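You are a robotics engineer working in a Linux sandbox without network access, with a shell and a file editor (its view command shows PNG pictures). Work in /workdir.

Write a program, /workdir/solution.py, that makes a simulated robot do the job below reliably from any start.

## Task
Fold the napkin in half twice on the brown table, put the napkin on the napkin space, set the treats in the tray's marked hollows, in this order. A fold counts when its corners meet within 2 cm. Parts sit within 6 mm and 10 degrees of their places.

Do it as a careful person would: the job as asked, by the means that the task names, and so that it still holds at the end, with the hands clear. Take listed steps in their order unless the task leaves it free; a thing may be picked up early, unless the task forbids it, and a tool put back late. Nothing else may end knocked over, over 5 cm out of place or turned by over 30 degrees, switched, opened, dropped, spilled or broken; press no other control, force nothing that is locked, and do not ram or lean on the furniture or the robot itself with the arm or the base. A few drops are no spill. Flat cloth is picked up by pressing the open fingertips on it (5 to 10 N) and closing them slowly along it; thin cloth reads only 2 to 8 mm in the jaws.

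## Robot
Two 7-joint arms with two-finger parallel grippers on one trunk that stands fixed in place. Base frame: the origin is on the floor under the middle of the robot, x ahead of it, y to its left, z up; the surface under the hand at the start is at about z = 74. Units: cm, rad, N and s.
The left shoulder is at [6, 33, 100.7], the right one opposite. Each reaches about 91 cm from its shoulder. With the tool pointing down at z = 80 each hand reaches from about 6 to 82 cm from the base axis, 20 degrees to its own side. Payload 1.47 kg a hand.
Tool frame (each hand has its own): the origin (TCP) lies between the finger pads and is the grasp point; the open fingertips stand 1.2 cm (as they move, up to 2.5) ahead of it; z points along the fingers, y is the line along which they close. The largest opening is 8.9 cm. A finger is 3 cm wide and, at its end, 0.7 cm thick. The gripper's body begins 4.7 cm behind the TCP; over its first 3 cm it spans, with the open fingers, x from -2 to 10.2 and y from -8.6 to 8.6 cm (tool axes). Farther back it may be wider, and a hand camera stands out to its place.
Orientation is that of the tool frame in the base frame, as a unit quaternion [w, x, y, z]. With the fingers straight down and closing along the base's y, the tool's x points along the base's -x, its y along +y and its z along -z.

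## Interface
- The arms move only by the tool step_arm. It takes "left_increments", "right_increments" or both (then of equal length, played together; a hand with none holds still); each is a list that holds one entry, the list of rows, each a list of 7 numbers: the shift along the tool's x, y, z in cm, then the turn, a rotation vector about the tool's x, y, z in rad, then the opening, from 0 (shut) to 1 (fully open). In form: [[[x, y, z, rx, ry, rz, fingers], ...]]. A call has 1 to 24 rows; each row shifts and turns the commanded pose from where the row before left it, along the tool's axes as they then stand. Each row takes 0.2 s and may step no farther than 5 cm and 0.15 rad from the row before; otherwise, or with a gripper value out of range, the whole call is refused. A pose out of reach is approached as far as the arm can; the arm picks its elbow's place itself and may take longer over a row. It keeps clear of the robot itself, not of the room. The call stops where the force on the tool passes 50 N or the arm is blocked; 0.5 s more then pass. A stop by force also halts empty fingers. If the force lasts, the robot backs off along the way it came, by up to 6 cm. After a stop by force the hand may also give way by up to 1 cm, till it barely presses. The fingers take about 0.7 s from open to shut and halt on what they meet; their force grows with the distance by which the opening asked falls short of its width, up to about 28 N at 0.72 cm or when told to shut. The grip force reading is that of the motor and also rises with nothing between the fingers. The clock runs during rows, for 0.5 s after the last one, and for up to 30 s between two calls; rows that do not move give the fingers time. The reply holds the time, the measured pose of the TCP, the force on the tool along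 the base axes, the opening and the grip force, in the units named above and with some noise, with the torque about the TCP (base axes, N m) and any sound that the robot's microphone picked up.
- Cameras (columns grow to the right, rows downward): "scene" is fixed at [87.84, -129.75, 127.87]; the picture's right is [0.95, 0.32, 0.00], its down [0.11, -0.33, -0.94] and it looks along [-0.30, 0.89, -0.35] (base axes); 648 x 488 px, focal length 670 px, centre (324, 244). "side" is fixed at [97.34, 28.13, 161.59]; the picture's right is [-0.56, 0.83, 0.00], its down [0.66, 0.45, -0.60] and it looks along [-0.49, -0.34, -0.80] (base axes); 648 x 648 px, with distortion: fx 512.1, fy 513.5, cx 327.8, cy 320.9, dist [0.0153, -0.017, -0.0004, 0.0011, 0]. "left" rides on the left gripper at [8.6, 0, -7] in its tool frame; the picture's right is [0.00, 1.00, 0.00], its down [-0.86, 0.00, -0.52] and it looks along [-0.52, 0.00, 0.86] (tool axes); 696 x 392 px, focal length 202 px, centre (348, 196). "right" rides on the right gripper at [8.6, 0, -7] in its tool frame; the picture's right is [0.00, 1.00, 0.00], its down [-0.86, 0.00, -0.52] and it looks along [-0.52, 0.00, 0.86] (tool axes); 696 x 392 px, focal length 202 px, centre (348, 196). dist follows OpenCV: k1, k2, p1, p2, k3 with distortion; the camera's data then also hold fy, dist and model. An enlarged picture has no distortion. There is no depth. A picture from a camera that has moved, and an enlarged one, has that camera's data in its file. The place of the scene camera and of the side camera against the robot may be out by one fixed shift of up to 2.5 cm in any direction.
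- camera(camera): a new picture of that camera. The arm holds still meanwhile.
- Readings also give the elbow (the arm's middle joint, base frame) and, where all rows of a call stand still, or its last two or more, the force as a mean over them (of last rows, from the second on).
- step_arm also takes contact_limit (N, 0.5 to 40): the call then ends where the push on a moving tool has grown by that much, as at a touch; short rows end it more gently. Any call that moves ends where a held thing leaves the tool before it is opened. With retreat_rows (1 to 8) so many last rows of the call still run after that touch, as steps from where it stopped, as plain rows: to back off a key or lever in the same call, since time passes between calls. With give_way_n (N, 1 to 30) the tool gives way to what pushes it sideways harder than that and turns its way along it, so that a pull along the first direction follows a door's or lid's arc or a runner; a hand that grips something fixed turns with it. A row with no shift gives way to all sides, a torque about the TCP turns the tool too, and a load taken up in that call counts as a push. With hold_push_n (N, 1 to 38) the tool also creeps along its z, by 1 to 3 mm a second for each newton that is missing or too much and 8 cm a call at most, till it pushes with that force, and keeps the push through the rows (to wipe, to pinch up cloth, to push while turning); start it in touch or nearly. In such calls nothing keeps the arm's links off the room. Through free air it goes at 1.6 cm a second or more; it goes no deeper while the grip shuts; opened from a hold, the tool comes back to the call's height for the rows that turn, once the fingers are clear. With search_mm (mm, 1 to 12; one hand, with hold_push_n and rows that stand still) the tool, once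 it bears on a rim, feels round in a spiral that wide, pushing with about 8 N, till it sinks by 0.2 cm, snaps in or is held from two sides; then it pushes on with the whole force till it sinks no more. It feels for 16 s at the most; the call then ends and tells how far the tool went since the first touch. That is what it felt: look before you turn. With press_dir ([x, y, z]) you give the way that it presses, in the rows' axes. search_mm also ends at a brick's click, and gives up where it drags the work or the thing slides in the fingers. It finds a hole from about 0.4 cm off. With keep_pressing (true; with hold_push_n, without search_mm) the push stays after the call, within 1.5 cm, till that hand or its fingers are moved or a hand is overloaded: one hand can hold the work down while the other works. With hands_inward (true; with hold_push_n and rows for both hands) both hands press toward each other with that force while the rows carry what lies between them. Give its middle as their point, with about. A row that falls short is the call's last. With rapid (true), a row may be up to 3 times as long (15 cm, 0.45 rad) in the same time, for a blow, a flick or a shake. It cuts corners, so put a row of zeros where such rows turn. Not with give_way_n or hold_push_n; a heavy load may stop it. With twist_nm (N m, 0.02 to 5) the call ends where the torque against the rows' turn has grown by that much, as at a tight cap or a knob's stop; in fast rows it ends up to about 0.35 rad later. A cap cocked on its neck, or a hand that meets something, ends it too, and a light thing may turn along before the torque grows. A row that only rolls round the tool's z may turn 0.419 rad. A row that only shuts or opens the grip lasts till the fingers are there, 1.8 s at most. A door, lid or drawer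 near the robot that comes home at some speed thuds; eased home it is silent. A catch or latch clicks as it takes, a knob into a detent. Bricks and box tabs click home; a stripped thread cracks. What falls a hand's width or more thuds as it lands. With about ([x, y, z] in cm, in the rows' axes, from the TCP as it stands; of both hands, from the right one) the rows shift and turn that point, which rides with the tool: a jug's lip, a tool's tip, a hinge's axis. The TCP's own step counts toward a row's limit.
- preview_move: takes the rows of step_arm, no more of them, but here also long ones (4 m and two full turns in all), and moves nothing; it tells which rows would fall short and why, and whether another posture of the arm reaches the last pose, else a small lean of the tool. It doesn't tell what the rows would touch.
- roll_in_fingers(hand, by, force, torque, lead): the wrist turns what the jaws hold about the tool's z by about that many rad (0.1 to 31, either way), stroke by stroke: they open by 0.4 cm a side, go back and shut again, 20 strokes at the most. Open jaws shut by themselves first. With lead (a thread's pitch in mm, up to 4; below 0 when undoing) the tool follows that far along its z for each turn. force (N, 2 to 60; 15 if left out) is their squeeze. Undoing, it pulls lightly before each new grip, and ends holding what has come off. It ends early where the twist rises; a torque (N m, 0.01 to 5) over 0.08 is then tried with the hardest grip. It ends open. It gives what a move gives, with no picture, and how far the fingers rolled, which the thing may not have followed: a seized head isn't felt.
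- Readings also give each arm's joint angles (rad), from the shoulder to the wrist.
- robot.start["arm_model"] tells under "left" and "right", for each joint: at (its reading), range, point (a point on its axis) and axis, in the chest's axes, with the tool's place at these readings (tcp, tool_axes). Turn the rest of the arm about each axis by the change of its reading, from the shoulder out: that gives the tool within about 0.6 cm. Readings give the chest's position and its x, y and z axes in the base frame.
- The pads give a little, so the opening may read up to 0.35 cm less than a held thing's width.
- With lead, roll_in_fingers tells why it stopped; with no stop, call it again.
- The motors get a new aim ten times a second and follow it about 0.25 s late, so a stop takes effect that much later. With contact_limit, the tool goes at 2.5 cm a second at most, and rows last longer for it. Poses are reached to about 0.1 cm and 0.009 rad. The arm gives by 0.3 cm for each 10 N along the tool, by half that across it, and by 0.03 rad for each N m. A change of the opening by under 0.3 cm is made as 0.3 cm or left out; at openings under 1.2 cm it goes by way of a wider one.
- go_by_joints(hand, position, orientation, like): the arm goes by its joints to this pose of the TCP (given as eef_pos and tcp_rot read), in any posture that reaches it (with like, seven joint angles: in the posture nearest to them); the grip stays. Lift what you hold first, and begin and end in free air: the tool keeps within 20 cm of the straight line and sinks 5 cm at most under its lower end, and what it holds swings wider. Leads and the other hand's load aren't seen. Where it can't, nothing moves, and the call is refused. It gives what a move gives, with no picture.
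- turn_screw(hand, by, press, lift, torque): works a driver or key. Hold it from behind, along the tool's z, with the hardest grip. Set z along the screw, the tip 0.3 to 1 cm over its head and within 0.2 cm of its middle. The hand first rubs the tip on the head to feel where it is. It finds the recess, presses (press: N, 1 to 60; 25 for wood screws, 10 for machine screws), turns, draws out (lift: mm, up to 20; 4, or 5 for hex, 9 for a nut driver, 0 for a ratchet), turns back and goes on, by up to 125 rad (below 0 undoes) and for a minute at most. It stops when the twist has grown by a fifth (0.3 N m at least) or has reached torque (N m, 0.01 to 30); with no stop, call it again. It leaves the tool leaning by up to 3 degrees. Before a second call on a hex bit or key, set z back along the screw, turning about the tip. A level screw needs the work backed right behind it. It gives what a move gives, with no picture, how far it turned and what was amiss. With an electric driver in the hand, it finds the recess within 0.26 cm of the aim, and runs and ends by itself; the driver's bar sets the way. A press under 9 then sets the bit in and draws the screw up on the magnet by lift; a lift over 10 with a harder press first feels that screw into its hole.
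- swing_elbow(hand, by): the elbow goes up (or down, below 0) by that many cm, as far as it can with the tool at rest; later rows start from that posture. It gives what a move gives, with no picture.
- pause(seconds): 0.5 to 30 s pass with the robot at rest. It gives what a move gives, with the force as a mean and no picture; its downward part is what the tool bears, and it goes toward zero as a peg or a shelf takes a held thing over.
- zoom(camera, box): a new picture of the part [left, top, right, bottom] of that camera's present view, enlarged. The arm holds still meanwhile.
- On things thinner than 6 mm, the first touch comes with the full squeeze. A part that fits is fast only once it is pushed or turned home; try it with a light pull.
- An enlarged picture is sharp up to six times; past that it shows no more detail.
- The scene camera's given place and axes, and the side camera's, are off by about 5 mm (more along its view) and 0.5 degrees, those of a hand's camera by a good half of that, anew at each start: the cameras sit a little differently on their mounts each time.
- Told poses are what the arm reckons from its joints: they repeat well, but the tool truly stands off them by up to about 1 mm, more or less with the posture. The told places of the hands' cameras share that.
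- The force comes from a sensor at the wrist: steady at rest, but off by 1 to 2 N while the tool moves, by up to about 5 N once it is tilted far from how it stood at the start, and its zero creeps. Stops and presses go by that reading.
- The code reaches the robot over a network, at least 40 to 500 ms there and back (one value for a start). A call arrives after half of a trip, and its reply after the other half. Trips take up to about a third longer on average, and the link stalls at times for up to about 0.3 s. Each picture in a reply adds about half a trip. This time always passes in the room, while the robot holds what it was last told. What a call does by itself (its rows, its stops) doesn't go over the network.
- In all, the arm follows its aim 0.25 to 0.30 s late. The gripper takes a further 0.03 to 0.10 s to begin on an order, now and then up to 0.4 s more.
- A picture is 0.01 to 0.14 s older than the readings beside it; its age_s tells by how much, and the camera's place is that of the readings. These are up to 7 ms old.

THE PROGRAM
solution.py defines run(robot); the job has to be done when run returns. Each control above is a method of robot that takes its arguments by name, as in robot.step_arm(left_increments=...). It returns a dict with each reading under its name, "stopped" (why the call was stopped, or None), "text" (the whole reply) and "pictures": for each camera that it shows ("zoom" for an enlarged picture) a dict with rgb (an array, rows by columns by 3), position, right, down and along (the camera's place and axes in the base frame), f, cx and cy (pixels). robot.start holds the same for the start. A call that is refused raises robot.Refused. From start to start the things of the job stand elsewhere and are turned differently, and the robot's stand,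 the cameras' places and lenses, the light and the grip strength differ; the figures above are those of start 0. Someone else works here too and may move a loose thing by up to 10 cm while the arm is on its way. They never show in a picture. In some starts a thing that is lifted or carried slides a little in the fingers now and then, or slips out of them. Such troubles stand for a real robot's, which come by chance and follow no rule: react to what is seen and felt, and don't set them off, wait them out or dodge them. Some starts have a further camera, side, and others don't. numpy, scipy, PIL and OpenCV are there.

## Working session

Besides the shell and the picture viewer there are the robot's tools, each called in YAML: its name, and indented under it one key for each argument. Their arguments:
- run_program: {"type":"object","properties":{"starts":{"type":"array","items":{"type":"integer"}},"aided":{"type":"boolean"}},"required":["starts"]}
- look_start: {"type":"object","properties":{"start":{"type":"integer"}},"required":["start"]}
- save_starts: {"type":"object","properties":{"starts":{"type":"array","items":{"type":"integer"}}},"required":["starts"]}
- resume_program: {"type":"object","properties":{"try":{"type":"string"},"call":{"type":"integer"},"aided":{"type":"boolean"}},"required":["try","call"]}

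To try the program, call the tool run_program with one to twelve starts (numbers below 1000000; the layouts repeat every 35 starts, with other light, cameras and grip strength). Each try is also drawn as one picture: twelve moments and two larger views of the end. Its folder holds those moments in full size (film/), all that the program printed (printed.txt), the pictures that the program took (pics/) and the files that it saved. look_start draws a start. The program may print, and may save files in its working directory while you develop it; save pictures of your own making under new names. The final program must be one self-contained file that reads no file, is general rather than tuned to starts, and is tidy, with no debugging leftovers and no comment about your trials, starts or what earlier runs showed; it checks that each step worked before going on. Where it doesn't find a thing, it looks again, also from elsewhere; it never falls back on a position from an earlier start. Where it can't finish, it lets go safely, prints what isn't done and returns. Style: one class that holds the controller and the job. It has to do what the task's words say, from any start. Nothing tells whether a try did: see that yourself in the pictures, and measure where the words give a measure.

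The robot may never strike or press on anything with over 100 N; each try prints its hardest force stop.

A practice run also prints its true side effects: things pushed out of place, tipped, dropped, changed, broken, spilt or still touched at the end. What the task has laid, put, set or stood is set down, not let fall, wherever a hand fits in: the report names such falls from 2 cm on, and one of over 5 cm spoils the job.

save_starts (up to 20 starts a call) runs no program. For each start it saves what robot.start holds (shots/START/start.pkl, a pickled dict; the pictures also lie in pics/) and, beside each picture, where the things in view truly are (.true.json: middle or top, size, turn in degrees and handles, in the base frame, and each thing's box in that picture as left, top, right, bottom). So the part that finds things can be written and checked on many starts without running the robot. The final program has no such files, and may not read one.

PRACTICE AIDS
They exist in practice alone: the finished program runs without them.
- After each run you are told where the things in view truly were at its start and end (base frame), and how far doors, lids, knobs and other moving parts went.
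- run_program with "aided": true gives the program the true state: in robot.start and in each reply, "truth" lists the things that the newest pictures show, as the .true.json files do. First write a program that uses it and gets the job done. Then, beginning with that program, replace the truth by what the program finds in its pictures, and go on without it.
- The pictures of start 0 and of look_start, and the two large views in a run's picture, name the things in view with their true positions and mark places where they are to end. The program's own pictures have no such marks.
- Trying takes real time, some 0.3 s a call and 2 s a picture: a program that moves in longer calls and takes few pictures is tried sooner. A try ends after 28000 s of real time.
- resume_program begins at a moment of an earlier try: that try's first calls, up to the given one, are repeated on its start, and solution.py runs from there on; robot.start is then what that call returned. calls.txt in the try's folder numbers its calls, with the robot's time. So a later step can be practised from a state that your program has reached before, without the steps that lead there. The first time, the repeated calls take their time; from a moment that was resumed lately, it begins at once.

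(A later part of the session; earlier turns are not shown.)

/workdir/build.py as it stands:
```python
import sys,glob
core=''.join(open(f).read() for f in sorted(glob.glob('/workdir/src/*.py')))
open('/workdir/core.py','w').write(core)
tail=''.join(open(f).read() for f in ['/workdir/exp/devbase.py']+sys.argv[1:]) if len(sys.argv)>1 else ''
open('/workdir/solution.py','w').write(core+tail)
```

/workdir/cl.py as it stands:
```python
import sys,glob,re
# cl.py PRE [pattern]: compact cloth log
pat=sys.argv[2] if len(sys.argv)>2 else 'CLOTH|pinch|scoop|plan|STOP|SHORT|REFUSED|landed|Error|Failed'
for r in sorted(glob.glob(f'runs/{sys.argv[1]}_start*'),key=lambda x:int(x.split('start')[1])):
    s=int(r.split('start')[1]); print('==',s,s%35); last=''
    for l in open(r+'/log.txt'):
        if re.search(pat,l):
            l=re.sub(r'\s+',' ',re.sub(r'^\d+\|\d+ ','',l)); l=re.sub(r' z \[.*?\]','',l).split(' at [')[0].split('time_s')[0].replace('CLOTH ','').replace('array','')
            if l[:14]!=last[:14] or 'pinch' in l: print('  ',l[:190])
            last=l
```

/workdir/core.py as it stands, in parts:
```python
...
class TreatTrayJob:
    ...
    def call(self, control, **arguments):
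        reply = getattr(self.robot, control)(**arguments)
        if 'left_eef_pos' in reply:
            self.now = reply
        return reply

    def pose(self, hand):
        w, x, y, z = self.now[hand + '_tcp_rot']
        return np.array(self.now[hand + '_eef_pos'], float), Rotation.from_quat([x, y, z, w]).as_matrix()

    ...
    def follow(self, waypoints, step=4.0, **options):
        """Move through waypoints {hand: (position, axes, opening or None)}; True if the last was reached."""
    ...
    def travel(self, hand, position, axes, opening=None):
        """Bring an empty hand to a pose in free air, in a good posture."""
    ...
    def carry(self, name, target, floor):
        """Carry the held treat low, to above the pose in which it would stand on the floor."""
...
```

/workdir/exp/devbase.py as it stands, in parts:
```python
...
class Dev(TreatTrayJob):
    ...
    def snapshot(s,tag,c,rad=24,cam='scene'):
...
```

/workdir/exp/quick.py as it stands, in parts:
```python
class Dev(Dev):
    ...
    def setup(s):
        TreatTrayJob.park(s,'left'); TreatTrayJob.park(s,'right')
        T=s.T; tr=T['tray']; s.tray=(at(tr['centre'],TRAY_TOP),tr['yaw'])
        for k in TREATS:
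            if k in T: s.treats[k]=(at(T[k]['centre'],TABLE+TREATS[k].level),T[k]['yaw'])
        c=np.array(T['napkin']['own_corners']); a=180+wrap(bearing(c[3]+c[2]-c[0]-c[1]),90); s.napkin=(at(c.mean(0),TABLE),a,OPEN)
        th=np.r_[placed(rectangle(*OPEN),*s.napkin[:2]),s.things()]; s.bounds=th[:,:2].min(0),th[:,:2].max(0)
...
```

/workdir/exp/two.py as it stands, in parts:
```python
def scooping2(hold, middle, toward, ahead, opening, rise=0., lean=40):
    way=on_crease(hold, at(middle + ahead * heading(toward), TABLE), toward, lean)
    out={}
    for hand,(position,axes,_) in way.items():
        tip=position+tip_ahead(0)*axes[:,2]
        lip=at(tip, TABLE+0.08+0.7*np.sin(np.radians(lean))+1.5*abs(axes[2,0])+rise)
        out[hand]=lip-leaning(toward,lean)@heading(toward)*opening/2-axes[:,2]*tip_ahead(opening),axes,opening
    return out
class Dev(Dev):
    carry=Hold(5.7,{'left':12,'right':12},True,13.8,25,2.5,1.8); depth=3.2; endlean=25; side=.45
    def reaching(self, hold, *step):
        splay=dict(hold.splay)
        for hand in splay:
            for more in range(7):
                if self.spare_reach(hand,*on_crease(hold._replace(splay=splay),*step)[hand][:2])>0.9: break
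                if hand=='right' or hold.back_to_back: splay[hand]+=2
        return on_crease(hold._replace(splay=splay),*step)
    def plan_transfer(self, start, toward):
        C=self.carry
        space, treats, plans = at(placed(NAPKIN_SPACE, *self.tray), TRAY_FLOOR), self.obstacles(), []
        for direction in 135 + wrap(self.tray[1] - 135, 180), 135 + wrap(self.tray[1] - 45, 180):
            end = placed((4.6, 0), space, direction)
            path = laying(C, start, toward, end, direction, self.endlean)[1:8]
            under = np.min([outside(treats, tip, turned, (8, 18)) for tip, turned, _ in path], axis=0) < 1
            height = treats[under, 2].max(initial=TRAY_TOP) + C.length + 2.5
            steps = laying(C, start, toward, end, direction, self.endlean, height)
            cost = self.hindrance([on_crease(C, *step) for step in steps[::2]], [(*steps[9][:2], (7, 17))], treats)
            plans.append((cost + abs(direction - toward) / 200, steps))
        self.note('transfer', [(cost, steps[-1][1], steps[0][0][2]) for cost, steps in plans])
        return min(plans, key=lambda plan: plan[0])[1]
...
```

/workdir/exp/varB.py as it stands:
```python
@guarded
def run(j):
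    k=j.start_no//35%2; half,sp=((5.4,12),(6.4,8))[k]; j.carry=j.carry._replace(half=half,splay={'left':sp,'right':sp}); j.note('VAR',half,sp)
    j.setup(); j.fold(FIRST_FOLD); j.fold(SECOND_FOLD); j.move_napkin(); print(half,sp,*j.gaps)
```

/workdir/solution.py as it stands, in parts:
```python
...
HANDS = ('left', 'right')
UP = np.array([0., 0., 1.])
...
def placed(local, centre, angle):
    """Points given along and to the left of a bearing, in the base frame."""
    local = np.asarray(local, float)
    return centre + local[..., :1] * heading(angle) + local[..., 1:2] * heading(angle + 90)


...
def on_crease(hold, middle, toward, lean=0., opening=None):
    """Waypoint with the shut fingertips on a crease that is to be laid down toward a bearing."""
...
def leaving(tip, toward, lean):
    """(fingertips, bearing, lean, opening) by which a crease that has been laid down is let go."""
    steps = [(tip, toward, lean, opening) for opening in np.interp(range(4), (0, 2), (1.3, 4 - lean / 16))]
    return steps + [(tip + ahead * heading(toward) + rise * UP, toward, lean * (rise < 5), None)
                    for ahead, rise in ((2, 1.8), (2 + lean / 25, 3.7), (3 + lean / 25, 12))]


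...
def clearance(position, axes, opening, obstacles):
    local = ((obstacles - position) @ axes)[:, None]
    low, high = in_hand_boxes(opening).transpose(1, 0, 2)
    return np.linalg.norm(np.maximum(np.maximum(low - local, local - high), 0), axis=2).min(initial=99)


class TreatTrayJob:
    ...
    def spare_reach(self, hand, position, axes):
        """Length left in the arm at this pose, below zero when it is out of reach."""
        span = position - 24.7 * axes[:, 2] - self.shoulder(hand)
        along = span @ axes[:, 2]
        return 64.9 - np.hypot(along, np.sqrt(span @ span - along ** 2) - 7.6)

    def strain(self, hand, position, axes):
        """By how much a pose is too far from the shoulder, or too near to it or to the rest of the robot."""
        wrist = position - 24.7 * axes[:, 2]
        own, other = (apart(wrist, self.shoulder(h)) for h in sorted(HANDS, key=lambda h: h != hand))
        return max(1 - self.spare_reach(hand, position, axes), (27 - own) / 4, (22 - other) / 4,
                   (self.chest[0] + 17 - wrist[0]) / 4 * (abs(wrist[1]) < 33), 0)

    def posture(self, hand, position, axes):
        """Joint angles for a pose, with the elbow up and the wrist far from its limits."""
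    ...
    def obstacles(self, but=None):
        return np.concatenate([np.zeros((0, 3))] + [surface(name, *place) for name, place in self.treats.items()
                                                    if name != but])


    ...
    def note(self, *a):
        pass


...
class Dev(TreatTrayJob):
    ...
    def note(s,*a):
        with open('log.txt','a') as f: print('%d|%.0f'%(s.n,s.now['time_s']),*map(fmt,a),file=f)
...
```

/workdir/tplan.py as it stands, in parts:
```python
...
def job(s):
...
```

```bash
cd /workdir && sed -i 's/for direction in 135 + wrap(self.tray\[1\] - 135, 180), 135 + wrap(self.tray\[1\] - 45, 180):/for direction in [135 + wrap(self.tray[1] - 45, 180)]:/' exp/two.py && python build.py exp/quick.py exp/two.py exp/varB.py && python - <<'E'
import sys; sys.argv=['x']
import tplan, solution as S, numpy as np, kin
from solution import *
for s in range(20):
    j,T=tplan.job(s); j.__class__=S.Dev; j.note=lambda *a:0
    st=j.plan_transfer(np.array([45,12,74.]),200); C=j.carry
    W=[j.reaching(C,*x) for x in st+leaving(*st[-1])]; out=[]
    for h in HANDS:
        A=kin.Arm(j.robot.start['arm_model'][h],j.chest)
        Q=np.array([j.posture(h,*w[h][:2]) for w in W[::2]]); err=max(np.linalg.norm(A.fk(q)[0]-w[h][0]) for q,w in zip(Q,W[::2]))
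        m=np.minimum(Q-A.lim[:,0],A.lim[:,1]-Q)
        out.append('%s reach %.1f strain %.1f err %.1f margin %.2f j%d q4 %.2f'%(h,min(j.spare_reach(h,*w[h][:2]) for w in W),max(j.strain(h,*w[h][:2]) for w in W),err,m.min(),m.min(0).argmin()+1,Q[:,3].max()))
    room=min(clearance(*w[h][:2],4,j.obstacles()) for w in W for h in w)
    print(s,*out,'room %.1f'%room,'z %.0f'%st[0][0][2])
E
```

```text
0 left reach 6.8 strain 0.0 err 0.0 margin 0.73 j4 q4 2.43 right reach 14.1 strain 1.4 err 0.0 margin 0.21 j4 q4 2.95 room 10.3 z 93
1 left reach 4.8 strain 0.0 err 0.0 margin 0.86 j7 q4 2.25 right reach 10.7 strain 0.9 err 0.0 margin 0.30 j4 q4 2.86 room 4.8 z 101
2 left reach 15.1 strain 0.0 err 0.0 margin 0.70 j4 q4 2.46 right reach 10.7 strain 2.0 err 1.2 margin 0.08 j4 q4 3.08 room 2.5 z 101
3 left reach 15.2 strain 0.0 err 0.0 margin 0.08 j7 q4 2.46 right reach 13.9 strain 2.2 err 1.6 margin 0.08 j4 q4 3.08 room 10.8 z 93
4 left reach 14.3 strain 0.0 err 0.0 margin 0.71 j7 q4 2.44 right reach 14.3 strain 2.5 err 4.2 margin 0.08 j4 q4 3.08 room 9.2 z 92
5 left reach 9.3 strain 0.0 err 0.0 margin 0.73 j4 q4 2.43 right reach 14.1 strain 0.0 err 0.0 margin 0.46 j4 q4 2.70 room 10.4 z 93
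6 left reach 1.5 strain 0.6 err 0.0 margin 0.30 j7 q4 2.42 right reach 13.9 strain 0.8 err 0.0 margin 0.16 j4 q4 3.00 room 10.5 z 93
7 left reach 10.4 strain 0.0 err 0.0 margin 0.68 j7 q4 2.42 right reach 14.0 strain 1.7 err 0.0 margin 0.11 j4 q4 3.05 room 11.6 z 93
8 left reach 20.7 strain 0.0 err 0.0 margin 0.08 j7 q4 2.57 right reach 14.0 strain 1.3 err 0.0 margin 0.15 j4 q4 3.01 room 12.4 z 93
9 left reach 7.5 strain 0.0 err 0.0 margin 0.61 j7 q4 2.25 right reach 10.7 strain 2.7 err 9.6 margin 0.08 j4 q4 3.08 room 4.6 z 101
10 left reach 3.4 strain 0.0 err 0.0 margin 0.78 j4 q4 2.38 right reach 13.2 strain 0.6 err 0.0 margin 0.35 j4 q4 2.81 room 6.2 z 95
11 left reach 11.7 strain 0.0 err 0.0 margin 0.74 j4 q4 2.42 right reach 14.0 strain 1.4 err 0.0 margin 0.21 j4 q4 2.95 room 8.7 z 93
12 left reach 23.2 strain 0.0 err 0.0 margin 0.33 j4 q4 2.83 right reach 14.3 strain 0.0 err 0.0 margin 0.40 j4 q4 2.76 room 13.3 z 92
13 left reach 11.5 strain 0.0 err 0.0 margin 0.64 j7 q4 2.38 right reach 13.2 strain 2.7 err 8.8 margin 0.08 j4 q4 3.08 room 4.5 z 95
14 left reach 10.5 strain 0.0 err 0.0 margin 0.79 j7 q4 2.33 right reach 11.8 strain 2.0 err 0.0 margin 0.09 j4 q4 3.07 room 5.6 z 98
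15 left reach 1.3 strain 2.8 err 0.0 margin 0.08 j7 q4 2.25 right reach 10.7 strain 1.3 err 1.2 margin 0.08 j4 q4 3.08 room 7.0 z 101
16 left reach 13.8 strain 0.0 err 0.0 margin 0.70 j4 q4 2.46 right reach 14.0 strain 1.5 err 0.0 margin 0.13 j4 q4 3.03 room 12.6 z 93
17 left reach 9.8 strain 0.0 err 0.0 margin 0.71 j7 q4 2.43 right reach 14.1 strain 1.8 err 0.0 margin 0.09 j4 q4 3.07 room 8.9 z 93
18 left reach 23.8 strain 0.0 err 0.0 margin 0.08 j7 q4 2.57 right reach 14.0 strain 2.4 err 4.2 margin 0.08 j4 q4 3.08 room 12.1 z 93
19 left reach 8.3 strain 0.0 err 0.0 margin 0.67 j7 q4 2.42 right reach 13.9 strain 1.8 err 0.0 margin 0.08 j4 q4 3.08 room 11.5 z 93
```

```bash
cd /workdir && python - <<'E'
p='exp/two.py'; s=open(p).read()
s=s.replace("""            end = placed((4.6, 0), space, direction)
""","""            end = placed((4.6, 0), space, direction)
            for self.endlean in range(self.endlean,-1,-5):
                w=on_crease(C,end+1.5*UP,direction,self.endlean)['right']
                if self.strain('right',*w[:2])<.8: break
            self.note('endlean',self.endlean)
""").replace("endlean=25","endlean=35")
open(p,'w').write(s)
E
python build.py exp/quick.py exp/two.py exp/varB.py && python - <<'E'
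import sys; sys.argv=['x']
import tplan, solution as S, numpy as np, kin
from solution import *
for s in range(20):
    j,T=tplan.job(s); j.__class__=S.Dev; j.note=lambda *a:0
    st=j.plan_transfer(np.array([45,12,74.]),200); C=j.carry
    W=[j.reaching(C,*x) for x in st+leaving(*st[-1])]; out=[]
    for h in HANDS:
        A=kin.Arm(j.robot.start['arm_model'][h],j.chest)
        Q=np.array([j.posture(h,*w[h][:2]) for w in W[::2]]); err=max(np.linalg.norm(A.fk(q)[0]-w[h][0]) for q,w in zip(Q,W[::2]))
        m=np.minimum(Q-A.lim[:,0],A.lim[:,1]-Q)
        out.append('%s reach %.1f strain %.1f err %.1f margin %.2f j%d'%(h[0],min(j.spare_reach(h,*w[h][:2]) for w in W),max(j.strain(h,*w[h][:2]) for w in W),err,m.min(),m.min(0).argmin()+1))
    print(s,j.endlean,*out,end=' | ' if s%2==0 else '\n')
E
```

```text
0 25 l reach 6.8 strain 0.0 err 0.0 margin 0.73 j4 r reach 14.1 strain 1.4 err 0.0 margin 0.21 j4 | 1 30 l reach 4.8 strain 0.0 err 0.0 margin 0.86 j7 r reach 10.7 strain 1.5 err 1.5 margin 0.08 j4
2 15 l reach 15.1 strain 0.0 err 0.0 margin 0.32 j7 r reach 10.7 strain 1.0 err 0.0 margin 0.14 j4 | 3 15 l reach 15.2 strain 0.0 err 0.0 margin 0.38 j7 r reach 13.9 strain 1.1 err 0.0 margin 0.14 j4
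4 15 l reach 14.3 strain 0.0 err 0.0 margin 0.35 j7 r reach 14.3 strain 1.3 err 0.0 margin 0.10 j4 | 5 35 l reach 9.3 strain 0.0 err 0.0 margin 0.08 j7 r reach 14.1 strain 0.6 err 0.0 margin 0.19 j4
6 30 l reach 1.5 strain 1.1 err 0.0 margin 0.30 j7 r reach 13.9 strain 1.2 err 0.0 margin 0.13 j4 | 7 20 l reach 10.4 strain 0.0 err 0.0 margin 0.57 j7 r reach 14.0 strain 1.1 err 0.0 margin 0.13 j4
8 25 l reach 20.7 strain 0.0 err 0.0 margin 0.08 j7 r reach 14.0 strain 1.3 err 0.0 margin 0.15 j4 | 9 10 l reach 7.5 strain 0.0 err 0.0 margin 0.46 j7 r reach 10.7 strain 1.0 err 0.0 margin 0.12 j4
10 30 l reach 3.4 strain 0.0 err 0.0 margin 0.78 j4 r reach 13.2 strain 1.1 err 0.0 margin 0.10 j4 | 11 25 l reach 11.7 strain 0.0 err 0.0 margin 0.74 j4 r reach 14.0 strain 1.4 err 0.0 margin 0.21 j4
12 35 l reach 23.2 strain 0.4 err 0.0 margin 0.08 j7 r reach 14.3 strain 0.0 err 0.0 margin 0.41 j4 | 13 10 l reach 11.5 strain 0.0 err 0.0 margin 0.46 j7 r reach 13.2 strain 0.9 err 0.0 margin 0.13 j4
14 20 l reach 10.5 strain 0.0 err 0.0 margin 0.76 j7 r reach 11.8 strain 1.4 err 0.0 margin 0.11 j4 | 15 20 l reach 1.3 strain 2.2 err 0.0 margin 0.08 j7 r reach 10.7 strain 1.0 err 0.0 margin 0.10 j4
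16 20 l reach 13.8 strain 0.0 err 0.0 margin 0.71 j4 r reach 14.0 strain 1.0 err 0.0 margin 0.16 j4 | 17 20 l reach 9.8 strain 0.0 err 0.0 margin 0.60 j7 r reach 14.1 strain 1.3 err 0.0 margin 0.12 j4
18 15 l reach 23.8 strain 0.0 err 0.0 margin 0.08 j7 r reach 14.0 strain 1.4 err 0.0 margin 0.10 j4 | 19 20 l reach 8.3 strain 0.0 err 0.0 margin 0.57 j7 r reach 13.9 strain 1.2 err 0.0 margin 0.12 j4
```

run_program:
  starts: [280,285,292,286,293,283,316,321,323,319,324,333]
  aided: true

```text
start 280: the program ran to its end; ended at 116 s after 53 calls; force stops 0; side effects: none; picture: runs/035_start280/film.png
truly, at the start (base frame, cm): napkin middle [50.6, 17.4, 74.2], its own corners [[34.8, 33.2, 74.0], [34.2, 2.1, 74.0], [66.2, 1.1, 74.1], [66.8, 33.1, 74.0]], 100% lying open; brown table top [66.0, -5.0, 74.0], turned -90.0 degrees; napkin space top [47.1, -22.0, 74.8], turned -94.0 degrees; wooden treat tray middle [46.5, -31.1, 74.9], turned -94.0 degrees; small milk bottle middle [65.7, -58.3, 79.2], turned 145.0 degrees; mince pie middle [78.3, -30.0, 75.4], turned -69.0 degrees; small orange middle [68.8, -30.3, 76.2], turned 134.0 degrees; small apple middle [78.0, -13.7, 76.4], turned -91.0 degrees; carrot middle [64.8, -11.9, 75.1], turned 25.0 degrees
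truly, at the end (base frame, cm): napkin middle [45.5, 12.5, 74.6], its own corners [[55.3, 8.4, 74.1], [55.0, 8.7, 74.0], [54.8, 8.4, 74.0], [54.4, 8.8, 74.1]], 22% lying open; brown table top [66.0, -5.0, 74.0], turned -90.0 degrees; napkin space top [47.1, -22.0, 74.8], turned -94.0 degrees; wooden treat tray middle [46.5, -31.1, 74.9], turned -94.0 degrees; small milk bottle middle [65.7, -58.3, 79.2], turned 145.0 degrees; mince pie middle [78.3, -30.0, 75.4], turned -69.0 degrees; small orange middle [68.8, -30.3, 76.2], turned 134.0 degrees; small apple middle [78.0, -13.7, 76.4], turned -91.0 degrees; carrot middle [64.8, -11.9, 75.1], turned 25.0 degrees
EXC Failed('no scoop')

start 285: the program ran to its end; ended at 129 s after 69 calls; force stops 0; side effects: none; picture: runs/035_start285/film.png
truly, at the start (base frame, cm): napkin middle [58.3, 21.1, 74.2], its own corners [[47.5, 40.7, 74.0], [38.4, 11.0, 74.0], [68.8, 1.2, 74.1], [78.2, 31.7, 74.0]], 100% lying open; brown table top [71.0, -5.0, 74.0], turned -90.0 degrees; napkin space top [52.2, -12.9, 74.8], turned -90.0 degrees; wooden treat tray middle [52.3, -22.0, 74.9], turned -90.0 degrees; small milk bottle middle [65.3, -48.9, 79.2], turned -101.0 degrees; mince pie middle [85.8, -33.3, 75.4], turned -131.0 degrees; small orange middle [77.8, -24.0, 76.2], turned -39.0 degrees; small apple middle [67.6, -60.7, 76.4], turned 44.0 degrees; carrot middle [68.9, -15.4, 75.1], turned -10.0 degrees
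truly, at the end (base frame, cm): napkin middle [49.9, 11.8, 74.5], its own corners [[59.5, 7.8, 74.1], [58.6, 6.7, 74.1], [58.7, 6.8, 74.0], [59.1, 7.6, 74.1]], 23% lying open; brown table top [71.0, -5.0, 74.0], turned -90.0 degrees; napkin space top [52.2, -12.9, 74.8], turned -90.0 degrees; wooden treat tray middle [52.3, -22.0, 74.9], turned -90.0 degrees; small milk bottle middle [65.3, -48.9, 79.2], turned -101.0 degrees; mince pie middle [85.8, -33.3, 75.4], turned -131.0 degrees; small orange middle [77.8, -24.0, 76.2], turned -39.0 degrees; small apple middle [67.6, -60.7, 76.4], turned 44.0 degrees; carrot middle [68.9, -15.4, 75.1], turned -10.0 degrees
EXC Failed('no scoop')

start 292: the program ran to its end; ended at 157 s after 62 calls; force stops 0; side effects: none; picture: runs/035_start292/film.png
truly, at the start (base frame, cm): napkin middle [48.8, 35.9, 74.2], its own corners [[31.1, 49.6, 74.0], [34.5, 18.6, 74.0], [66.4, 21.8, 74.1], [62.8, 53.5, 74.0]], 100% lying open; brown table top [66.0, 10.0, 74.0], turned -90.0 degrees; napkin space top [44.3, 1.4, 74.8], turned -89.0 degrees; wooden treat tray middle [44.5, -7.8, 74.9], turned -89.0 degrees; small milk bottle middle [81.0, -2.7, 79.2], turned -122.0 degrees; mince pie middle [78.7, -17.0, 75.4], turned -76.0 degrees; small orange middle [61.8, -37.7, 76.2], turned 35.0 degrees; small apple middle [66.8, -17.0, 76.4], turned 43.0 degrees; carrot middle [67.4, -1.9, 75.1], turned 27.0 degrees
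truly, at the end (base frame, cm): napkin middle [45.1, 22.8, 74.3], its own corners [[53.6, 17.2, 74.8], [53.4, 17.0, 74.8], [53.6, 17.1, 74.7], [51.9, 16.5, 74.7]], 22% lying open; brown table top [66.0, 10.0, 74.0], turned -90.0 degrees; napkin space top [44.3, 1.4, 74.8], turned -89.0 degrees; wooden treat tray middle [44.5, -7.8, 74.9], turned -89.0 degrees; small milk bottle middle [81.0, -2.7, 79.2], turned -122.0 degrees; mince pie middle [78.7, -17.0, 75.4], turned -76.0 degrees; small orange middle [61.8, -37.7, 76.2], turned 35.0 degrees; small apple middle [66.8, -17.0, 76.4], turned 43.0 degrees; carrot middle [67.4, -1.9, 75.1], turned 27.0 degrees
EXC Failed('no scoop')

start 286: the program ran to its end; ended at 100 s after 51 calls; force stops 0; side effects: none; picture: runs/035_start286/film.png
truly, at the start (base frame, cm): napkin middle [46.8, 30.6, 74.2], its own corners [[32.1, 47.5, 74.0], [29.4, 16.5, 74.0], [61.3, 13.3, 74.1], [64.0, 45.1, 74.0]], 100% lying open; brown table top [61.0, 5.0, 74.0], turned -90.0 degrees; napkin space top [43.3, -34.4, 74.8], turned 94.0 degrees; wooden treat tray middle [42.7, -25.3, 74.9], turned 94.0 degrees; small milk bottle middle [65.0, -17.1, 79.2], turned -48.0 degrees; mince pie middle [49.6, 4.1, 75.4], turned 103.0 degrees; small orange middle [67.1, -28.0, 76.2], turned 45.0 degrees; small apple middle [72.4, -2.2, 76.4], turned 96.0 degrees; carrot middle [65.1, 0.5, 75.1], turned -9.0 degrees
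truly, at the end (base frame, cm): napkin middle [44.6, 14.9, 74.4], its own corners [[54.6, 11.3, 74.0], [53.7, 10.3, 74.1], [54.1, 10.6, 74.0], [52.7, 10.0, 74.1]], 23% lying open; brown table top [61.0, 5.0, 74.0], turned -90.0 degrees; napkin space top [43.3, -34.4, 74.8], turned 94.0 degrees; wooden treat tray middle [42.7, -25.3, 74.9], turned 94.0 degrees; small milk bottle middle [65.0, -17.1, 79.2], turned -48.0 degrees; mince pie middle [49.6, 4.1, 75.4], turned 103.0 degrees; small orange middle [67.1, -28.0, 76.2], turned 45.0 degrees; small apple middle [72.4, -2.2, 76.4], turned 96.0 degrees; carrot middle [65.1, 0.5, 75.1], turned -9.0 degrees
EXC Failed('no scoop')

start 293: the program ran to its end; ended at 96 s after 53 calls; force stops 0; side effects: none; picture: runs/035_start293/film.png
truly, at the start (base frame, cm): napkin middle [45.9, 22.8, 74.2], its own corners [[30.1, 38.6, 74.0], [29.5, 7.5, 74.0], [61.5, 6.5, 74.1], [62.1, 38.5, 74.0]], 100% lying open; brown table top [61.0, 0.0, 74.0], turned -90.0 degrees; napkin space top [40.8, -21.6, 74.8], turned -90.0 degrees; wooden treat tray middle [40.9, -30.7, 74.9], turned -90.0 degrees; small milk bottle middle [57.3, -31.9, 79.2], turned -167.0 degrees; mince pie middle [74.8, -19.9, 75.4], turned 97.0 degrees; small orange middle [61.0, -40.3, 76.2], turned 40.0 degrees; small apple middle [59.8, -19.2, 76.4], turned -102.0 degrees; carrot middle [59.8, -5.9, 75.1], turned -30.0 degrees
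truly, at the end (base frame, cm): napkin middle [45.3, 12.5, 74.5], its own corners [[55.1, 8.8, 74.1], [54.6, 8.6, 74.0], [54.6, 8.5, 74.0], [54.3, 8.4, 74.1]], 22% lying open; brown table top [61.0, 0.0, 74.0], turned -90.0 degrees; napkin space top [40.8, -21.6, 74.8], turned -90.0 degrees; wooden treat tray middle [40.9, -30.7, 74.9], turned -90.0 degrees; small milk bottle middle [57.3, -31.9, 79.2], turned -167.0 degrees; mince pie middle [74.8, -19.9, 75.4], turned 97.0 degrees; small orange middle [61.0, -40.3, 76.2], turned 40.0 degrees; small apple middle [59.8, -19.2, 76.4], turned -102.0 degrees; carrot middle [59.8, -5.9, 75.1], turned -30.0 degrees
EXC Failed('no scoop')

start 283: the program ran to its end; ended at 102 s after 53 calls; force stops 0; side effects: none; picture: runs/035_start283/film.png
truly, at the start (base frame, cm): napkin middle [44.7, 30.1, 74.2], its own corners [[27.3, 44.2, 74.0], [30.0, 13.2, 74.0], [61.9, 15.6, 74.1], [59.2, 47.4, 74.0]], 100% lying open; brown table top [61.0, 5.0, 74.0], turned -90.0 degrees; napkin space top [42.1, -15.2, 74.8], turned -92.0 degrees; wooden treat tray middle [41.8, -24.3, 74.9], turned -92.0 degrees; small milk bottle middle [68.8, -18.4, 79.2], turned 52.0 degrees; mince pie middle [59.8, -11.5, 75.4], turned -129.0 degrees; small orange middle [69.5, -33.1, 76.2], turned 64.0 degrees; small apple middle [73.4, 6.1, 76.4], turned -31.0 degrees; carrot middle [64.9, 1.6, 75.1], turned 8.0 degrees
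truly, at the end (base frame, cm): napkin middle [45.6, 12.7, 74.9], its own corners [[55.1, 8.7, 74.1], [54.8, 8.7, 74.0], [54.7, 9.8, 74.0], [54.7, 9.6, 74.1]], 20% lying open; brown table top [61.0, 5.0, 74.0], turned -90.0 degrees; napkin space top [42.1, -15.2, 74.8], turned -92.0 degrees; wooden treat tray middle [41.8, -24.3, 74.9], turned -92.0 degrees; small milk bottle middle [68.8, -18.4, 79.2], turned 52.0 degrees; mince pie middle [59.8, -11.5, 75.4], turned -129.0 degrees; small orange middle [69.5, -33.1, 76.2], turned 64.0 degrees; small apple middle [73.4, 6.1, 76.4], turned -31.0 degrees; carrot middle [64.9, 1.6, 75.1], turned 8.0 degrees
EXC Failed('no scoop')

start 316: the program ran to its end; ended at 118 s after 68 calls; force stops 0; side effects: none; picture: runs/035_start316/film.png
truly, at the start (base frame, cm): napkin middle [60.2, 21.5, 74.2], its own corners [[44.2, 37.1, 74.0], [44.1, 6.0, 74.0], [76.0, 5.5, 74.1], [76.1, 37.4, 74.0]], 100% lying open; brown table top [66.0, 0.0, 74.0], turned -90.0 degrees; napkin space top [48.7, -19.2, 74.8], turned -96.0 degrees; wooden treat tray middle [47.8, -28.3, 74.9], turned -96.0 degrees; small milk bottle middle [67.2, -16.0, 79.2], turned 75.0 degrees; mince pie middle [55.4, 0.3, 75.4], turned 78.0 degrees; small orange middle [66.8, -49.7, 76.2], turned 23.0 degrees; small apple middle [85.2, -27.5, 76.4], turned -6.0 degrees; carrot middle [74.0, -5.0, 75.1], turned 7.0 degrees
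truly, at the end (base frame, cm): napkin middle [46.0, 12.6, 74.6], its own corners [[55.6, 8.4, 74.0], [55.2, 8.0, 74.0], [55.3, 8.4, 74.0], [54.7, 8.5, 74.5]], 22% lying open; brown table top [66.0, 0.0, 74.0], turned -90.0 degrees; napkin space top [48.7, -19.2, 74.8], turned -96.0 degrees; wooden treat tray middle [47.8, -28.3, 74.9], turned -96.0 degrees; small milk bottle middle [67.2, -16.0, 79.2], turned 75.0 degrees; mince pie middle [55.4, 0.3, 75.4], turned 78.0 degrees; small orange middle [66.8, -49.7, 76.2], turned 23.0 degrees; small apple middle [85.2, -27.5, 76.4], turned -6.0 degrees; carrot middle [74.0, -5.0, 75.1], turned 7.0 degrees
EXC Failed('no scoop')

start 321: the program ran to its end; ended at 104 s after 52 calls; force stops 0; side effects: none; picture: runs/035_start321/film.png
truly, at the start (base frame, cm): napkin middle [46.8, 30.6, 74.2], its own corners [[32.1, 47.5, 74.0], [29.4, 16.5, 74.0], [61.3, 13.3, 74.1], [64.0, 45.1, 74.0]], 100% lying open; brown table top [61.0, 5.0, 74.0], turned -90.0 degrees; napkin space top [43.3, -34.4, 74.8], turned 94.0 degrees; wooden treat tray middle [42.7, -25.3, 74.9], turned 94.0 degrees; small milk bottle middle [65.0, -17.1, 79.2], turned -48.0 degrees; mince pie middle [49.6, 4.1, 75.4], turned 103.0 degrees; small orange middle [67.1, -28.0, 76.2], turned 45.0 degrees; small apple middle [72.4, -2.2, 76.4], turned 96.0 degrees; carrot middle [65.1, 0.5, 75.1], turned -9.0 degrees
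truly, at the end (base frame, cm): napkin middle [44.5, 15.2, 74.4], its own corners [[54.4, 11.4, 74.1], [53.8, 11.1, 74.1], [53.9, 10.6, 74.0], [54.0, 11.5, 74.1]], 23% lying open; brown table top [61.0, 5.0, 74.0], turned -90.0 degrees; napkin space top [43.3, -34.4, 74.8], turned 94.0 degrees; wooden treat tray middle [42.7, -25.3, 74.9], turned 94.0 degrees; small milk bottle middle [65.0, -17.1, 79.2], turned -48.0 degrees; mince pie middle [49.6, 4.1, 75.4], turned 103.0 degrees; small orange middle [67.1, -28.0, 76.2], turned 45.0 degrees; small apple middle [72.4, -2.2, 76.4], turned 96.0 degrees; carrot middle [65.1, 0.5, 75.1], turned -9.0 degrees
EXC Failed('no scoop')

start 323: the program ran to its end; ended at 91 s after 52 calls; force stops 0; side effects: none; picture: runs/035_start323/film.png
truly, at the start (base frame, cm): napkin middle [52.6, 33.0, 74.2], its own corners [[36.1, 48.1, 74.0], [37.0, 17.0, 74.0], [68.9, 17.5, 74.1], [68.0, 49.4, 74.0]], 100% lying open; brown table top [61.0, 10.0, 74.0], turned -90.0 degrees; napkin space top [41.5, -7.9, 74.8], turned -89.0 degrees; wooden treat tray middle [41.7, -17.0, 74.9], turned -89.0 degrees; small milk bottle middle [73.7, -14.9, 79.2], turned -47.0 degrees; mince pie middle [62.7, -14.3, 75.4], turned -149.0 degrees; small orange middle [74.8, -29.2, 76.2], turned 154.0 degrees; small apple middle [75.5, 5.7, 76.4], turned 9.0 degrees; carrot middle [65.5, -0.8, 75.1], turned 36.0 degrees
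truly, at the end (base frame, cm): napkin middle [45.2, 15.0, 74.4], its own corners [[55.0, 10.8, 74.1], [54.6, 10.9, 74.0], [54.6, 10.6, 74.0], [54.3, 11.2, 74.1]], 23% lying open; brown table top [61.0, 10.0, 74.0], turned -90.0 degrees; napkin space top [41.5, -7.9, 74.8], turned -89.0 degrees; wooden treat tray middle [41.7, -17.0, 74.9], turned -89.0 degrees; small milk bottle middle [73.7, -14.9, 79.2], turned -47.0 degrees; mince pie middle [62.7, -14.3, 75.4], turned -149.0 degrees; small orange middle [74.8, -29.2, 76.2], turned 154.0 degrees; small apple middle [75.5, 5.7, 76.4], turned 9.0 degrees; carrot middle [65.5, -0.8, 75.1], turned 36.0 degrees
EXC Failed('no scoop')

start 319: the program ran to its end; ended at 112 s after 57 calls; force stops 0; side effects: none; picture: runs/035_start319/film.png
truly, at the start (base frame, cm): napkin middle [47.6, 19.6, 74.2], its own corners [[37.4, 39.5, 74.0], [27.4, 10.0, 74.0], [57.5, -0.6, 74.1], [67.8, 29.7, 74.0]], 100% lying open; brown table top [61.0, -5.0, 74.0], turned -90.0 degrees; napkin space top [41.6, -18.1, 74.8], turned -90.0 degrees; wooden treat tray middle [41.6, -27.2, 74.9], turned -90.0 degrees; small milk bottle middle [67.2, -25.6, 79.2], turned 177.0 degrees; mince pie middle [73.5, -44.6, 75.4], turned 123.0 degrees; small orange middle [60.3, -48.5, 76.2], turned 57.0 degrees; small apple middle [58.7, -37.7, 76.4], turned -168.0 degrees; carrot middle [69.2, -11.1, 75.1], turned 17.0 degrees
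truly, at the end (base frame, cm): napkin middle [45.4, 12.7, 74.4], its own corners [[54.9, 8.3, 74.1], [54.9, 8.6, 74.1], [54.9, 8.7, 74.0], [53.9, 7.9, 74.2]], 23% lying open; brown table top [61.0, -5.0, 74.0], turned -90.0 degrees; napkin space top [41.6, -18.1, 74.8], turned -90.0 degrees; wooden treat tray middle [41.6, -27.2, 74.9], turned -90.0 degrees; small milk bottle middle [67.2, -25.6, 79.2], turned 177.0 degrees; mince pie middle [73.5, -44.6, 75.4], turned 123.0 degrees; small orange middle [60.3, -48.5, 76.2], turned 57.0 degrees; small apple middle [58.7, -37.7, 76.4], turned -168.0 degrees; carrot middle [69.2, -11.1, 75.1], turned 17.0 degrees
EXC Failed('no scoop')

start 324: the program ran to its end; ended at 115 s after 67 calls; force stops 0; side effects: none; picture: runs/035_start324/film.png
truly, at the start (base frame, cm): napkin middle [44.9, 19.4, 74.2], its own corners [[28.6, 34.8, 74.0], [29.0, 3.7, 74.0], [60.9, 3.6, 74.1], [60.6, 35.6, 74.0]], 100% lying open; brown table top [61.0, -5.0, 74.0], turned -90.0 degrees; napkin space top [40.6, -24.9, 74.8], turned -90.0 degrees; wooden treat tray middle [40.7, -34.0, 74.9], turned -90.0 degrees; small milk bottle middle [58.3, -16.3, 79.2], turned -78.0 degrees; mince pie middle [67.8, -21.0, 75.4], turned -178.0 degrees; small orange middle [61.1, -39.9, 76.2], turned 114.0 degrees; small apple middle [58.9, -31.1, 76.4], turned -89.0 degrees; carrot middle [68.6, -6.7, 75.1], turned 22.0 degrees
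truly, at the end (base frame, cm): napkin middle [45.5, 12.5, 74.6], its own corners [[55.0, 8.3, 74.1], [54.9, 8.5, 74.1], [55.0, 7.6, 74.0], [54.2, 8.3, 74.2]], 22% lying open; brown table top [61.0, -5.0, 74.0], turned -90.0 degrees; napkin space top [40.6, -24.9, 74.8], turned -90.0 degrees; wooden treat tray middle [40.7, -34.0, 74.9], turned -90.0 degrees; small milk bottle middle [58.3, -16.3, 79.2], turned -78.0 degrees; mince pie middle [67.8, -21.0, 75.4], turned -178.0 degrees; small orange middle [61.1, -39.9, 76.2], turned 114.0 degrees; small apple middle [58.9, -31.1, 76.4], turned -89.0 degrees; carrot middle [68.6, -6.7, 75.1], turned 22.0 degrees
EXC Failed('no scoop')

start 333: the program ran to its end; ended at 112 s after 52 calls; force stops 0; side effects: none; picture: runs/035_start333/film.png
truly, at the start (base frame, cm): napkin middle [42.7, 30.2, 74.2], its own corners [[23.0, 40.9, 74.0], [31.4, 10.9, 74.0], [62.3, 19.1, 74.1], [53.7, 49.9, 74.0]], 100% lying open; brown table top [56.0, 5.0, 74.0], turned -90.0 degrees; napkin space top [37.4, -9.1, 74.8], turned -85.0 degrees; wooden treat tray middle [38.1, -18.2, 74.9], turned -85.0 degrees; small milk bottle middle [69.4, -10.7, 79.2], turned -25.0 degrees; mince pie middle [66.5, -23.6, 75.4], turned 91.0 degrees; small orange middle [62.7, -36.8, 76.2], turned -39.0 degrees; small apple middle [59.6, -9.9, 76.4], turned 60.0 degrees; carrot middle [57.7, 1.5, 75.1], turned -1.0 degrees; white greeting card middle [82.0, -41.0, 79.3], turned -106.0 degrees
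truly, at the end (base frame, cm): napkin middle [44.9, 13.9, 74.5], its own corners [[54.5, 9.5, 74.1], [54.2, 9.6, 74.1], [54.4, 9.4, 74.0], [54.0, 9.6, 74.2]], 23% lying open; brown table top [56.0, 5.0, 74.0], turned -90.0 degrees; napkin space top [37.4, -9.1, 74.8], turned -85.0 degrees; wooden treat tray middle [38.1, -18.2, 74.9], turned -85.0 degrees; small milk bottle middle [69.4, -10.7, 79.2], turned -25.0 degrees; mince pie middle [66.5, -23.6, 75.4], turned 91.0 degrees; small orange middle [62.7, -36.8, 76.2], turned -39.0 degrees; small apple middle [59.6, -9.9, 76.4], turned 60.0 degrees; carrot middle [57.7, 1.5, 75.1], turned -1.0 degrees
EXC Failed('no scoop')
```

```bash
cd /workdir; python stats.py 035; python cl.py 035 'scoop|SHORT|REFUSED|STOP|pinch' | cut -c1-230 | head -50; cat runs/035_start280/calls.txt | tail -22 | cut -c1-200
```

```text
== 035 5.40 12
strip  n6 along [-0.42 -0.35] sd [ 0.11  0.17] across [ 0.05  0.20] sd [ 0.13  0.15] gaps 0.5 0.4 0.7 0.5 0.5 0.6
square n6 along [-0.50  0.10  0.01  0.40] sd [ 0.29  0.28  0.27  0.44] across [ 0.01  0.18  0.03 -0.22] sd [ 0.35  0.20  0.29  0.23] gaps 1.0 1.2 1.4 1.9 1.4 1.0
== 035 6.40 8
strip  n6 along [-0.45 -0.37] sd [ 0.19  0.11] across [-0.07  0.15] sd [ 0.07  0.10] gaps 0.3 0.6 0.5 0.5 0.7 0.7
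square n6 along [-0.28  0.00 -0.03  0.32] sd [ 0.10  0.20  0.21  0.31] across [ 0.03 -0.02  0.22 -0.23] sd [ 0.11  0.19  0.29  0.21] gaps 0.9 1.3 0.9 0.8 1.1 0.5
== 280 0
   pinch ((left 0.15) (right 0.15)) 
   SHORT {'left': ([ 0.1, 0.1, -0.6]), 'right': ([-0.1, -0. , -0.6])} 
   pinch ((left 0.25) (right 0.25)) 
   REFUSED go_by_joints it found no way there; nothing moved 
   SHORT {'left': ([ 0.1, -0.1, 2.6])} 
   REFUSED go_by_joints it found no way there; nothing moved 
   SHORT {'left': ([0.1, 0.1, 2.7])} 
   REFUSED go_by_joints it found no way there; nothing moved 
   SHORT {'left': ([ 0.2, -0.1, 2.2])} 
   Traceback (most recent call last): | File "solution.py", line 1129, in run | try: f(j) | ~^^^ | File "solution.py", line 1251, in run | j.setup(); j.fold(FIRST_FOLD); j.fold(SECOND_FOLD); j.
== 283 3
   pinch ((left 0.15) (right 0.15)) 
   pinch ((left 0.25) (right 0.21)) 
   SHORT {'left': ([-0.1, 0.1, -0.5]), 'right': ([-0. , -0.1, -0.6])} 
   REFUSED go_by_joints it found no way there; nothing moved 
   SHORT {'left': ([ 0.1, -0.1, 2.5])} 
   REFUSED go_by_joints it found no way there; nothing moved 
   SHORT {'left': ([ 0.1, -0.1, 2.9])} 
   REFUSED go_by_joints it found no way there; nothing moved 
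   SHORT {'left': ([-0. , -0. , 2.5])} 
   Traceback (most recent call last): | File "solution.py", line 1129, in run | try: f(j) | ~^^^ | File "solution.py", line 1251, in run | j.setup(); j.fold(FIRST_FOLD); j.fold(SECOND_FOLD); j.
== 285 5
   pinch ((left 0.16) (right 0.16)) 
   SHORT {'left': ([-0.2, -0.1, -0.6]), 'right': ([-0.1, -0. , -0.5])} 
   pinch ((left 0.24) (right 0.20)) 
   SHORT {'left': ([-0.2, 0.1, -0.5]), 'right': ([-0. , -0. , -0.8])} 
   REFUSED go_by_joints it found no way there; nothing moved 
   SHORT {'left': ([-1.4, 4. , 10.1]), 'right': ([ 1.3, -3.5, 9.4])} 
   scoop 0.00 0.00 
   SHORT {'left': ([-0.1, 4.5, 0.3]), 'right': ([ 2.8, -2.2, -2.5])} 
   REFUSED go_by_joints it found no way there; nothing moved 
   SHORT {'left': ([-1.6, 4.5, 10.7]), 'right': ([ 1.2, -3.5, 9.3])} 
   scoop 0.00 0.00 
   SHORT {'left': ([-0.5, 4.7, 0.5]), 'right': ([ 2.7, -2.2, -2.5])} 
   REFUSED go_by_joints it found no way there; nothing moved 
   SHORT {'left': ([-1.6, 4.7, 11. ]), 'right': ([ 1.2, -3.5, 9.3])} 
   scoop 0.00 0.00 
   SHORT {'left': ([-0.8, 4.9, 0.7]), 'right': ([ 2.6, -2.3, -2.6])} 
   Traceback (most recent call last): | File "solution.py", line 1129, in run | try: f(j) | ~^^^ | File "solution.py", line 1251, in run | j.setup(); j.fold(FIRST_FOLD); j.fold(SECOND_FOLD); j.
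== 286 6
   pinch ((left 0.15) (right 0.15)) 
   pinch ((left 0.25) (right 0.19)) 
   SHORT {'left': ([-0.1, 0. , -0.4]), 'right': ([-0.1, -0.2, -0.6])} 
   REFUSED go_by_joints it found no way there; nothing moved 
   SHORT {'left': ([ 1. , -0.7, -0. ])} 
   REFUSED go_by_joints it found no way there; nothing moved 
   SHORT {'left': ([ 0.1, -0.1, 4.3])} 
   REFUSED go_by_joints it found no way there; nothing moved 
   SHORT {'left': ([ 0.2, -0.1, 4.3])} 
29 86.2 s zoom
30 86.8 s zoom
31 88.3 s step_arm
32 91.0 s step_arm
33 92.3 s step_arm
34 93.6 s step_arm
35 95.8 s go_by_joints
36 97.4 s step_arm
37 97.7 s zoom
38 99.7 s step_arm
39 101.2 s step_arm
40 102.4 s step_arm
41 103.8 s step_arm
42 105.1 s go_by_joints
43 106.8 s step_arm
44 107.1 s zoom
45 108.4 s step_arm
46 109.8 s step_arm
47 111.3 s step_arm
48 112.7 s step_arm
49 114.0 s go_by_joints
50 115.7 s step_arm
```

```bash
cd /workdir && cat > exp/probe.py <<'E'
@guarded
def run(j):
    j.setup()
    def rows(h,p,R):
        p0,R0=j.pose(h); return [[[*(R0.T@(p-p0)),*Rotation.from_matrix(R0.T@R).as_rotvec(),.45]]]
    for mx,my,toward,half,sp,lean in [(44.5,12,200,5.4,12,40),(50,12,200,5.4,12,40),(56,12,200,5.4,12,40),(50,12,180,5.4,12,40),(50,12,200,5.4,12,30),(44.5,12,200,5.4,12,25),(50,12,200,6.4,12,40),(50,12,200,5.4,20,40)]:
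        C=j.carry._replace(half=half,splay={'left':sp,'right':sp}); m=np.array([mx,my,74.])
        hov=on_crease(C._replace(half=11),m+20*UP,toward)
        for h in HANDS: j.travel(h,*hov[h])
        W=[scooping2(C,m,toward,9,4,r,lean) for r in (8,3)]
        r=j.call('preview_move',**{h+'_increments':rows(h,*W[1][h][:2]) for h in HANDS})
        ok=j.follow(W)
        print((mx,my,toward,half,sp,lean),ok,[np.round(j.pose(h)[0]-W[1][h][0],1) for h in HANDS],r['text'][:330].replace('\n',' '))
        j.note(j.now['left_joint angles'],j.now['right_joint angles'],j.now['left_elbow'],j.now['right_elbow'])
        j.snapshot('%d'%mx,m+18*UP,45)
E
python build.py exp/quick.py exp/two.py exp/probe.py
```

```text
(no output)
```

run_program:
  starts: [0]
  aided: true

```text
start 0: the program ran to its end; ended at 88 s after 58 calls; force stops 0; side effects: none; picture: runs/036_start0/film.png
truly, at the start (base frame, cm): napkin middle [50.6, 17.4, 74.2], its own corners [[34.8, 33.3, 74.0], [34.2, 2.1, 74.0], [66.2, 1.2, 74.1], [66.8, 33.1, 74.0]], 100% lying open; brown table top [66.0, -5.0, 74.0], turned -90.0 degrees; napkin space top [47.1, -22.0, 74.8], turned -94.0 degrees; wooden treat tray middle [46.5, -31.1, 74.9], turned -94.0 degrees; small milk bottle middle [65.8, -58.3, 79.2], turned 145.0 degrees; mince pie middle [78.4, -30.0, 75.4], turned -69.0 degrees; small orange middle [68.8, -30.2, 76.2], turned 134.0 degrees; small apple middle [78.0, -13.7, 76.4], turned -91.0 degrees; carrot middle [64.8, -11.9, 75.1], turned 25.0 degrees
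truly, at the end (base frame, cm): napkin middle [50.6, 17.4, 74.2], its own corners [[34.8, 33.3, 74.0], [34.2, 2.1, 74.0], [66.2, 1.2, 74.1], [66.8, 33.1, 74.0]], 100% lying open; brown table top [66.0, -5.0, 74.0], turned -90.0 degrees; napkin space top [47.1, -22.0, 74.8], turned -94.0 degrees; wooden treat tray middle [46.5, -31.1, 74.9], turned -94.0 degrees; small milk bottle middle [65.8, -58.3, 79.2], turned 145.0 degrees; mince pie middle [78.4, -30.0, 75.4], turned -69.0 degrees; small orange middle [68.8, -30.2, 76.2], turned 134.0 degrees; small apple middle [78.0, -13.7, 76.4], turned -91.0 degrees; carrot middle [64.8, -11.9, 75.1], turned 25.0 degrees
(44.5, 12, 200, 5.4, 12, 40) False [array([0.7, 1. , 6.2]), array([ 0.1, -0. ,  5. ])] left hand would fall short: row 1 (row 1: the arm would meet the robot's body; short by 4.7 cm and 0.175 rad; another posture of the arm reaches the last pose)
(50, 12, 200, 5.4, 12, 40) False [array([0.6, 0.7, 6. ]), array([-0. ,  0. ,  5.1])] every row is in reach
(56, 12, 200, 5.4, 12, 40) True [array([-0.,  0.,  0.]), array([ 0., -0., -0.])] every row is in reach
(50, 12, 180, 5.4, 12, 40) True [array([-0., -0.,  0.]), array([-0.1,  0.1,  0.1])] every row is in reach
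(50, 12, 200, 5.4, 12, 30) True [array([ 0.1, -0.1, -0. ]), array([-0.1, -0.1,  0.1])] every row is in reach
(44.5, 12, 200, 5.4, 12, 25) False [array([-0.1, -0.1,  0.9]), array([ 0., -0.,  0.])] left hand would fall short: row 1 (row 1: the arm would meet the robot's body; short by 2.4 cm and 0.052 rad; another posture of the arm reaches the last pose)
(50, 12, 200, 6.4, 12, 40) False [array([0.8, 0.8, 6.3]), array([ 0., -0.,  5.])] left hand would fall short: row 1 (row 1: the arm would meet the robot's body; short by 2.8 cm and 0.105 rad; another posture of the arm reaches the last pose)
(50, 12, 200, 5.4, 20, 40) True [array([0.1, 0. , 0.1]), array([-0., -0.,  0.])] every row is in reach
```

```bash
cd /workdir && cut -c1-260 runs/036_start0/log.txt
```

```text
8|19 SHORT {'left': array([0.7, 1. , 6.2]), 'right': array([ 0.1, -0. ,  5. ])} time_s: 19.2 | left_eef_pos: [34.77, 15.43, 87.08] | left_tcp_rot: [0.258, 0.568, 0.758, 0.191] | left_ft_force: [0.2, -0.8, -0.2] | left_torque: [0.09, 0.04, 0.09] | left_grip_wid
8|19 (0.10 -0.66 0.66 3.07 -0.39 0.12 2.99) (1.90 0.19 -0.94 2.70 0.24 -0.36 1.92) (-8.79 31.30 126.41) (7.21 -23.60 128.91)
15|29 SHORT {'left': array([0.6, 0.7, 6. ]), 'right': array([-0. ,  0. ,  5.1])} time_s: 28.9 | left_eef_pos: [40.15, 15.15, 86.81] | left_tcp_rot: [0.258, 0.567, 0.757, 0.198] | left_ft_force: [0.5, -0.5, 0.6] | left_torque: [0.05, 0.16, 0.06] | left_grip_wid
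15|29 (-0.34 -0.53 1.11 2.95 0.18 -0.04 2.50) (1.36 0.22 -0.58 2.58 -0.03 -0.35 2.02) (-4.38 24.28 127.21) (11.01 -22.99 128.28)
22|39 (-1.21 -0.68 1.75 2.79 -0.43 -0.40 3.08) (0.61 0.45 0.15 2.39 0.25 -0.44 1.60) (3.99 13.31 122.91) (19.88 -22.30 124.80)
29|49 (0.82 0.15 -0.30 3.02 0.15 -0.73 1.89) (1.95 0.61 -0.86 2.45 0.59 -0.23 2.18) (13.60 27.18 128.91) (2.50 -13.30 122.69)
36|59 (-0.89 -0.35 1.60 2.91 0.08 -0.22 2.58) (0.79 0.31 -0.02 2.48 -0.01 -0.20 1.94) (3.60 21.70 128.09) (15.89 -23.31 127.00)
43|68 SHORT {'left': array([-0.1, -0.1,  0.9]), 'right': array([ 0., -0.,  0.])} time_s: 68.5 | left_eef_pos: [34.74, 14.69, 81.55] | left_tcp_rot: [0.208, 0.574, 0.783, 0.116] | left_ft_force: [0.6, -0.4, -0.3] | left_torque: [0.05, 0.08, 0.04] | left_grip_wi
43|68 (-0.17 -0.36 0.86 3.02 -0.25 -0.05 2.85) (0.87 0.22 -0.11 2.53 -0.46 -0.10 2.42) (-0.48 27.90 129.30) (13.90 -24.50 128.09)
50|77 SHORT {'left': array([0.8, 0.8, 6.3]), 'right': array([ 0., -0.,  5.])} time_s: 77.2 | left_eef_pos: [39.99, 16.2, 87.12] | left_tcp_rot: [0.255, 0.568, 0.759, 0.192] | left_ft_force: [0.5, -0.9, -0.5] | left_torque: [0.09, 0.04, 0.09] | left_grip_width:
50|77 (-0.28 -0.53 1.02 2.97 0.22 -0.02 2.43) (1.18 0.20 -0.38 2.59 0.10 -0.35 1.87) (-4.70 25.30 127.42) (11.81 -24.10 128.50)
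57|88 (0.05 0.38 0.85 2.90 0.87 -0.98 1.71) (-0.09 0.60 0.96 2.54 0.50 -0.64 1.15) (19.81 28.31 126.59) (25.41 -30.31 123.10)
```

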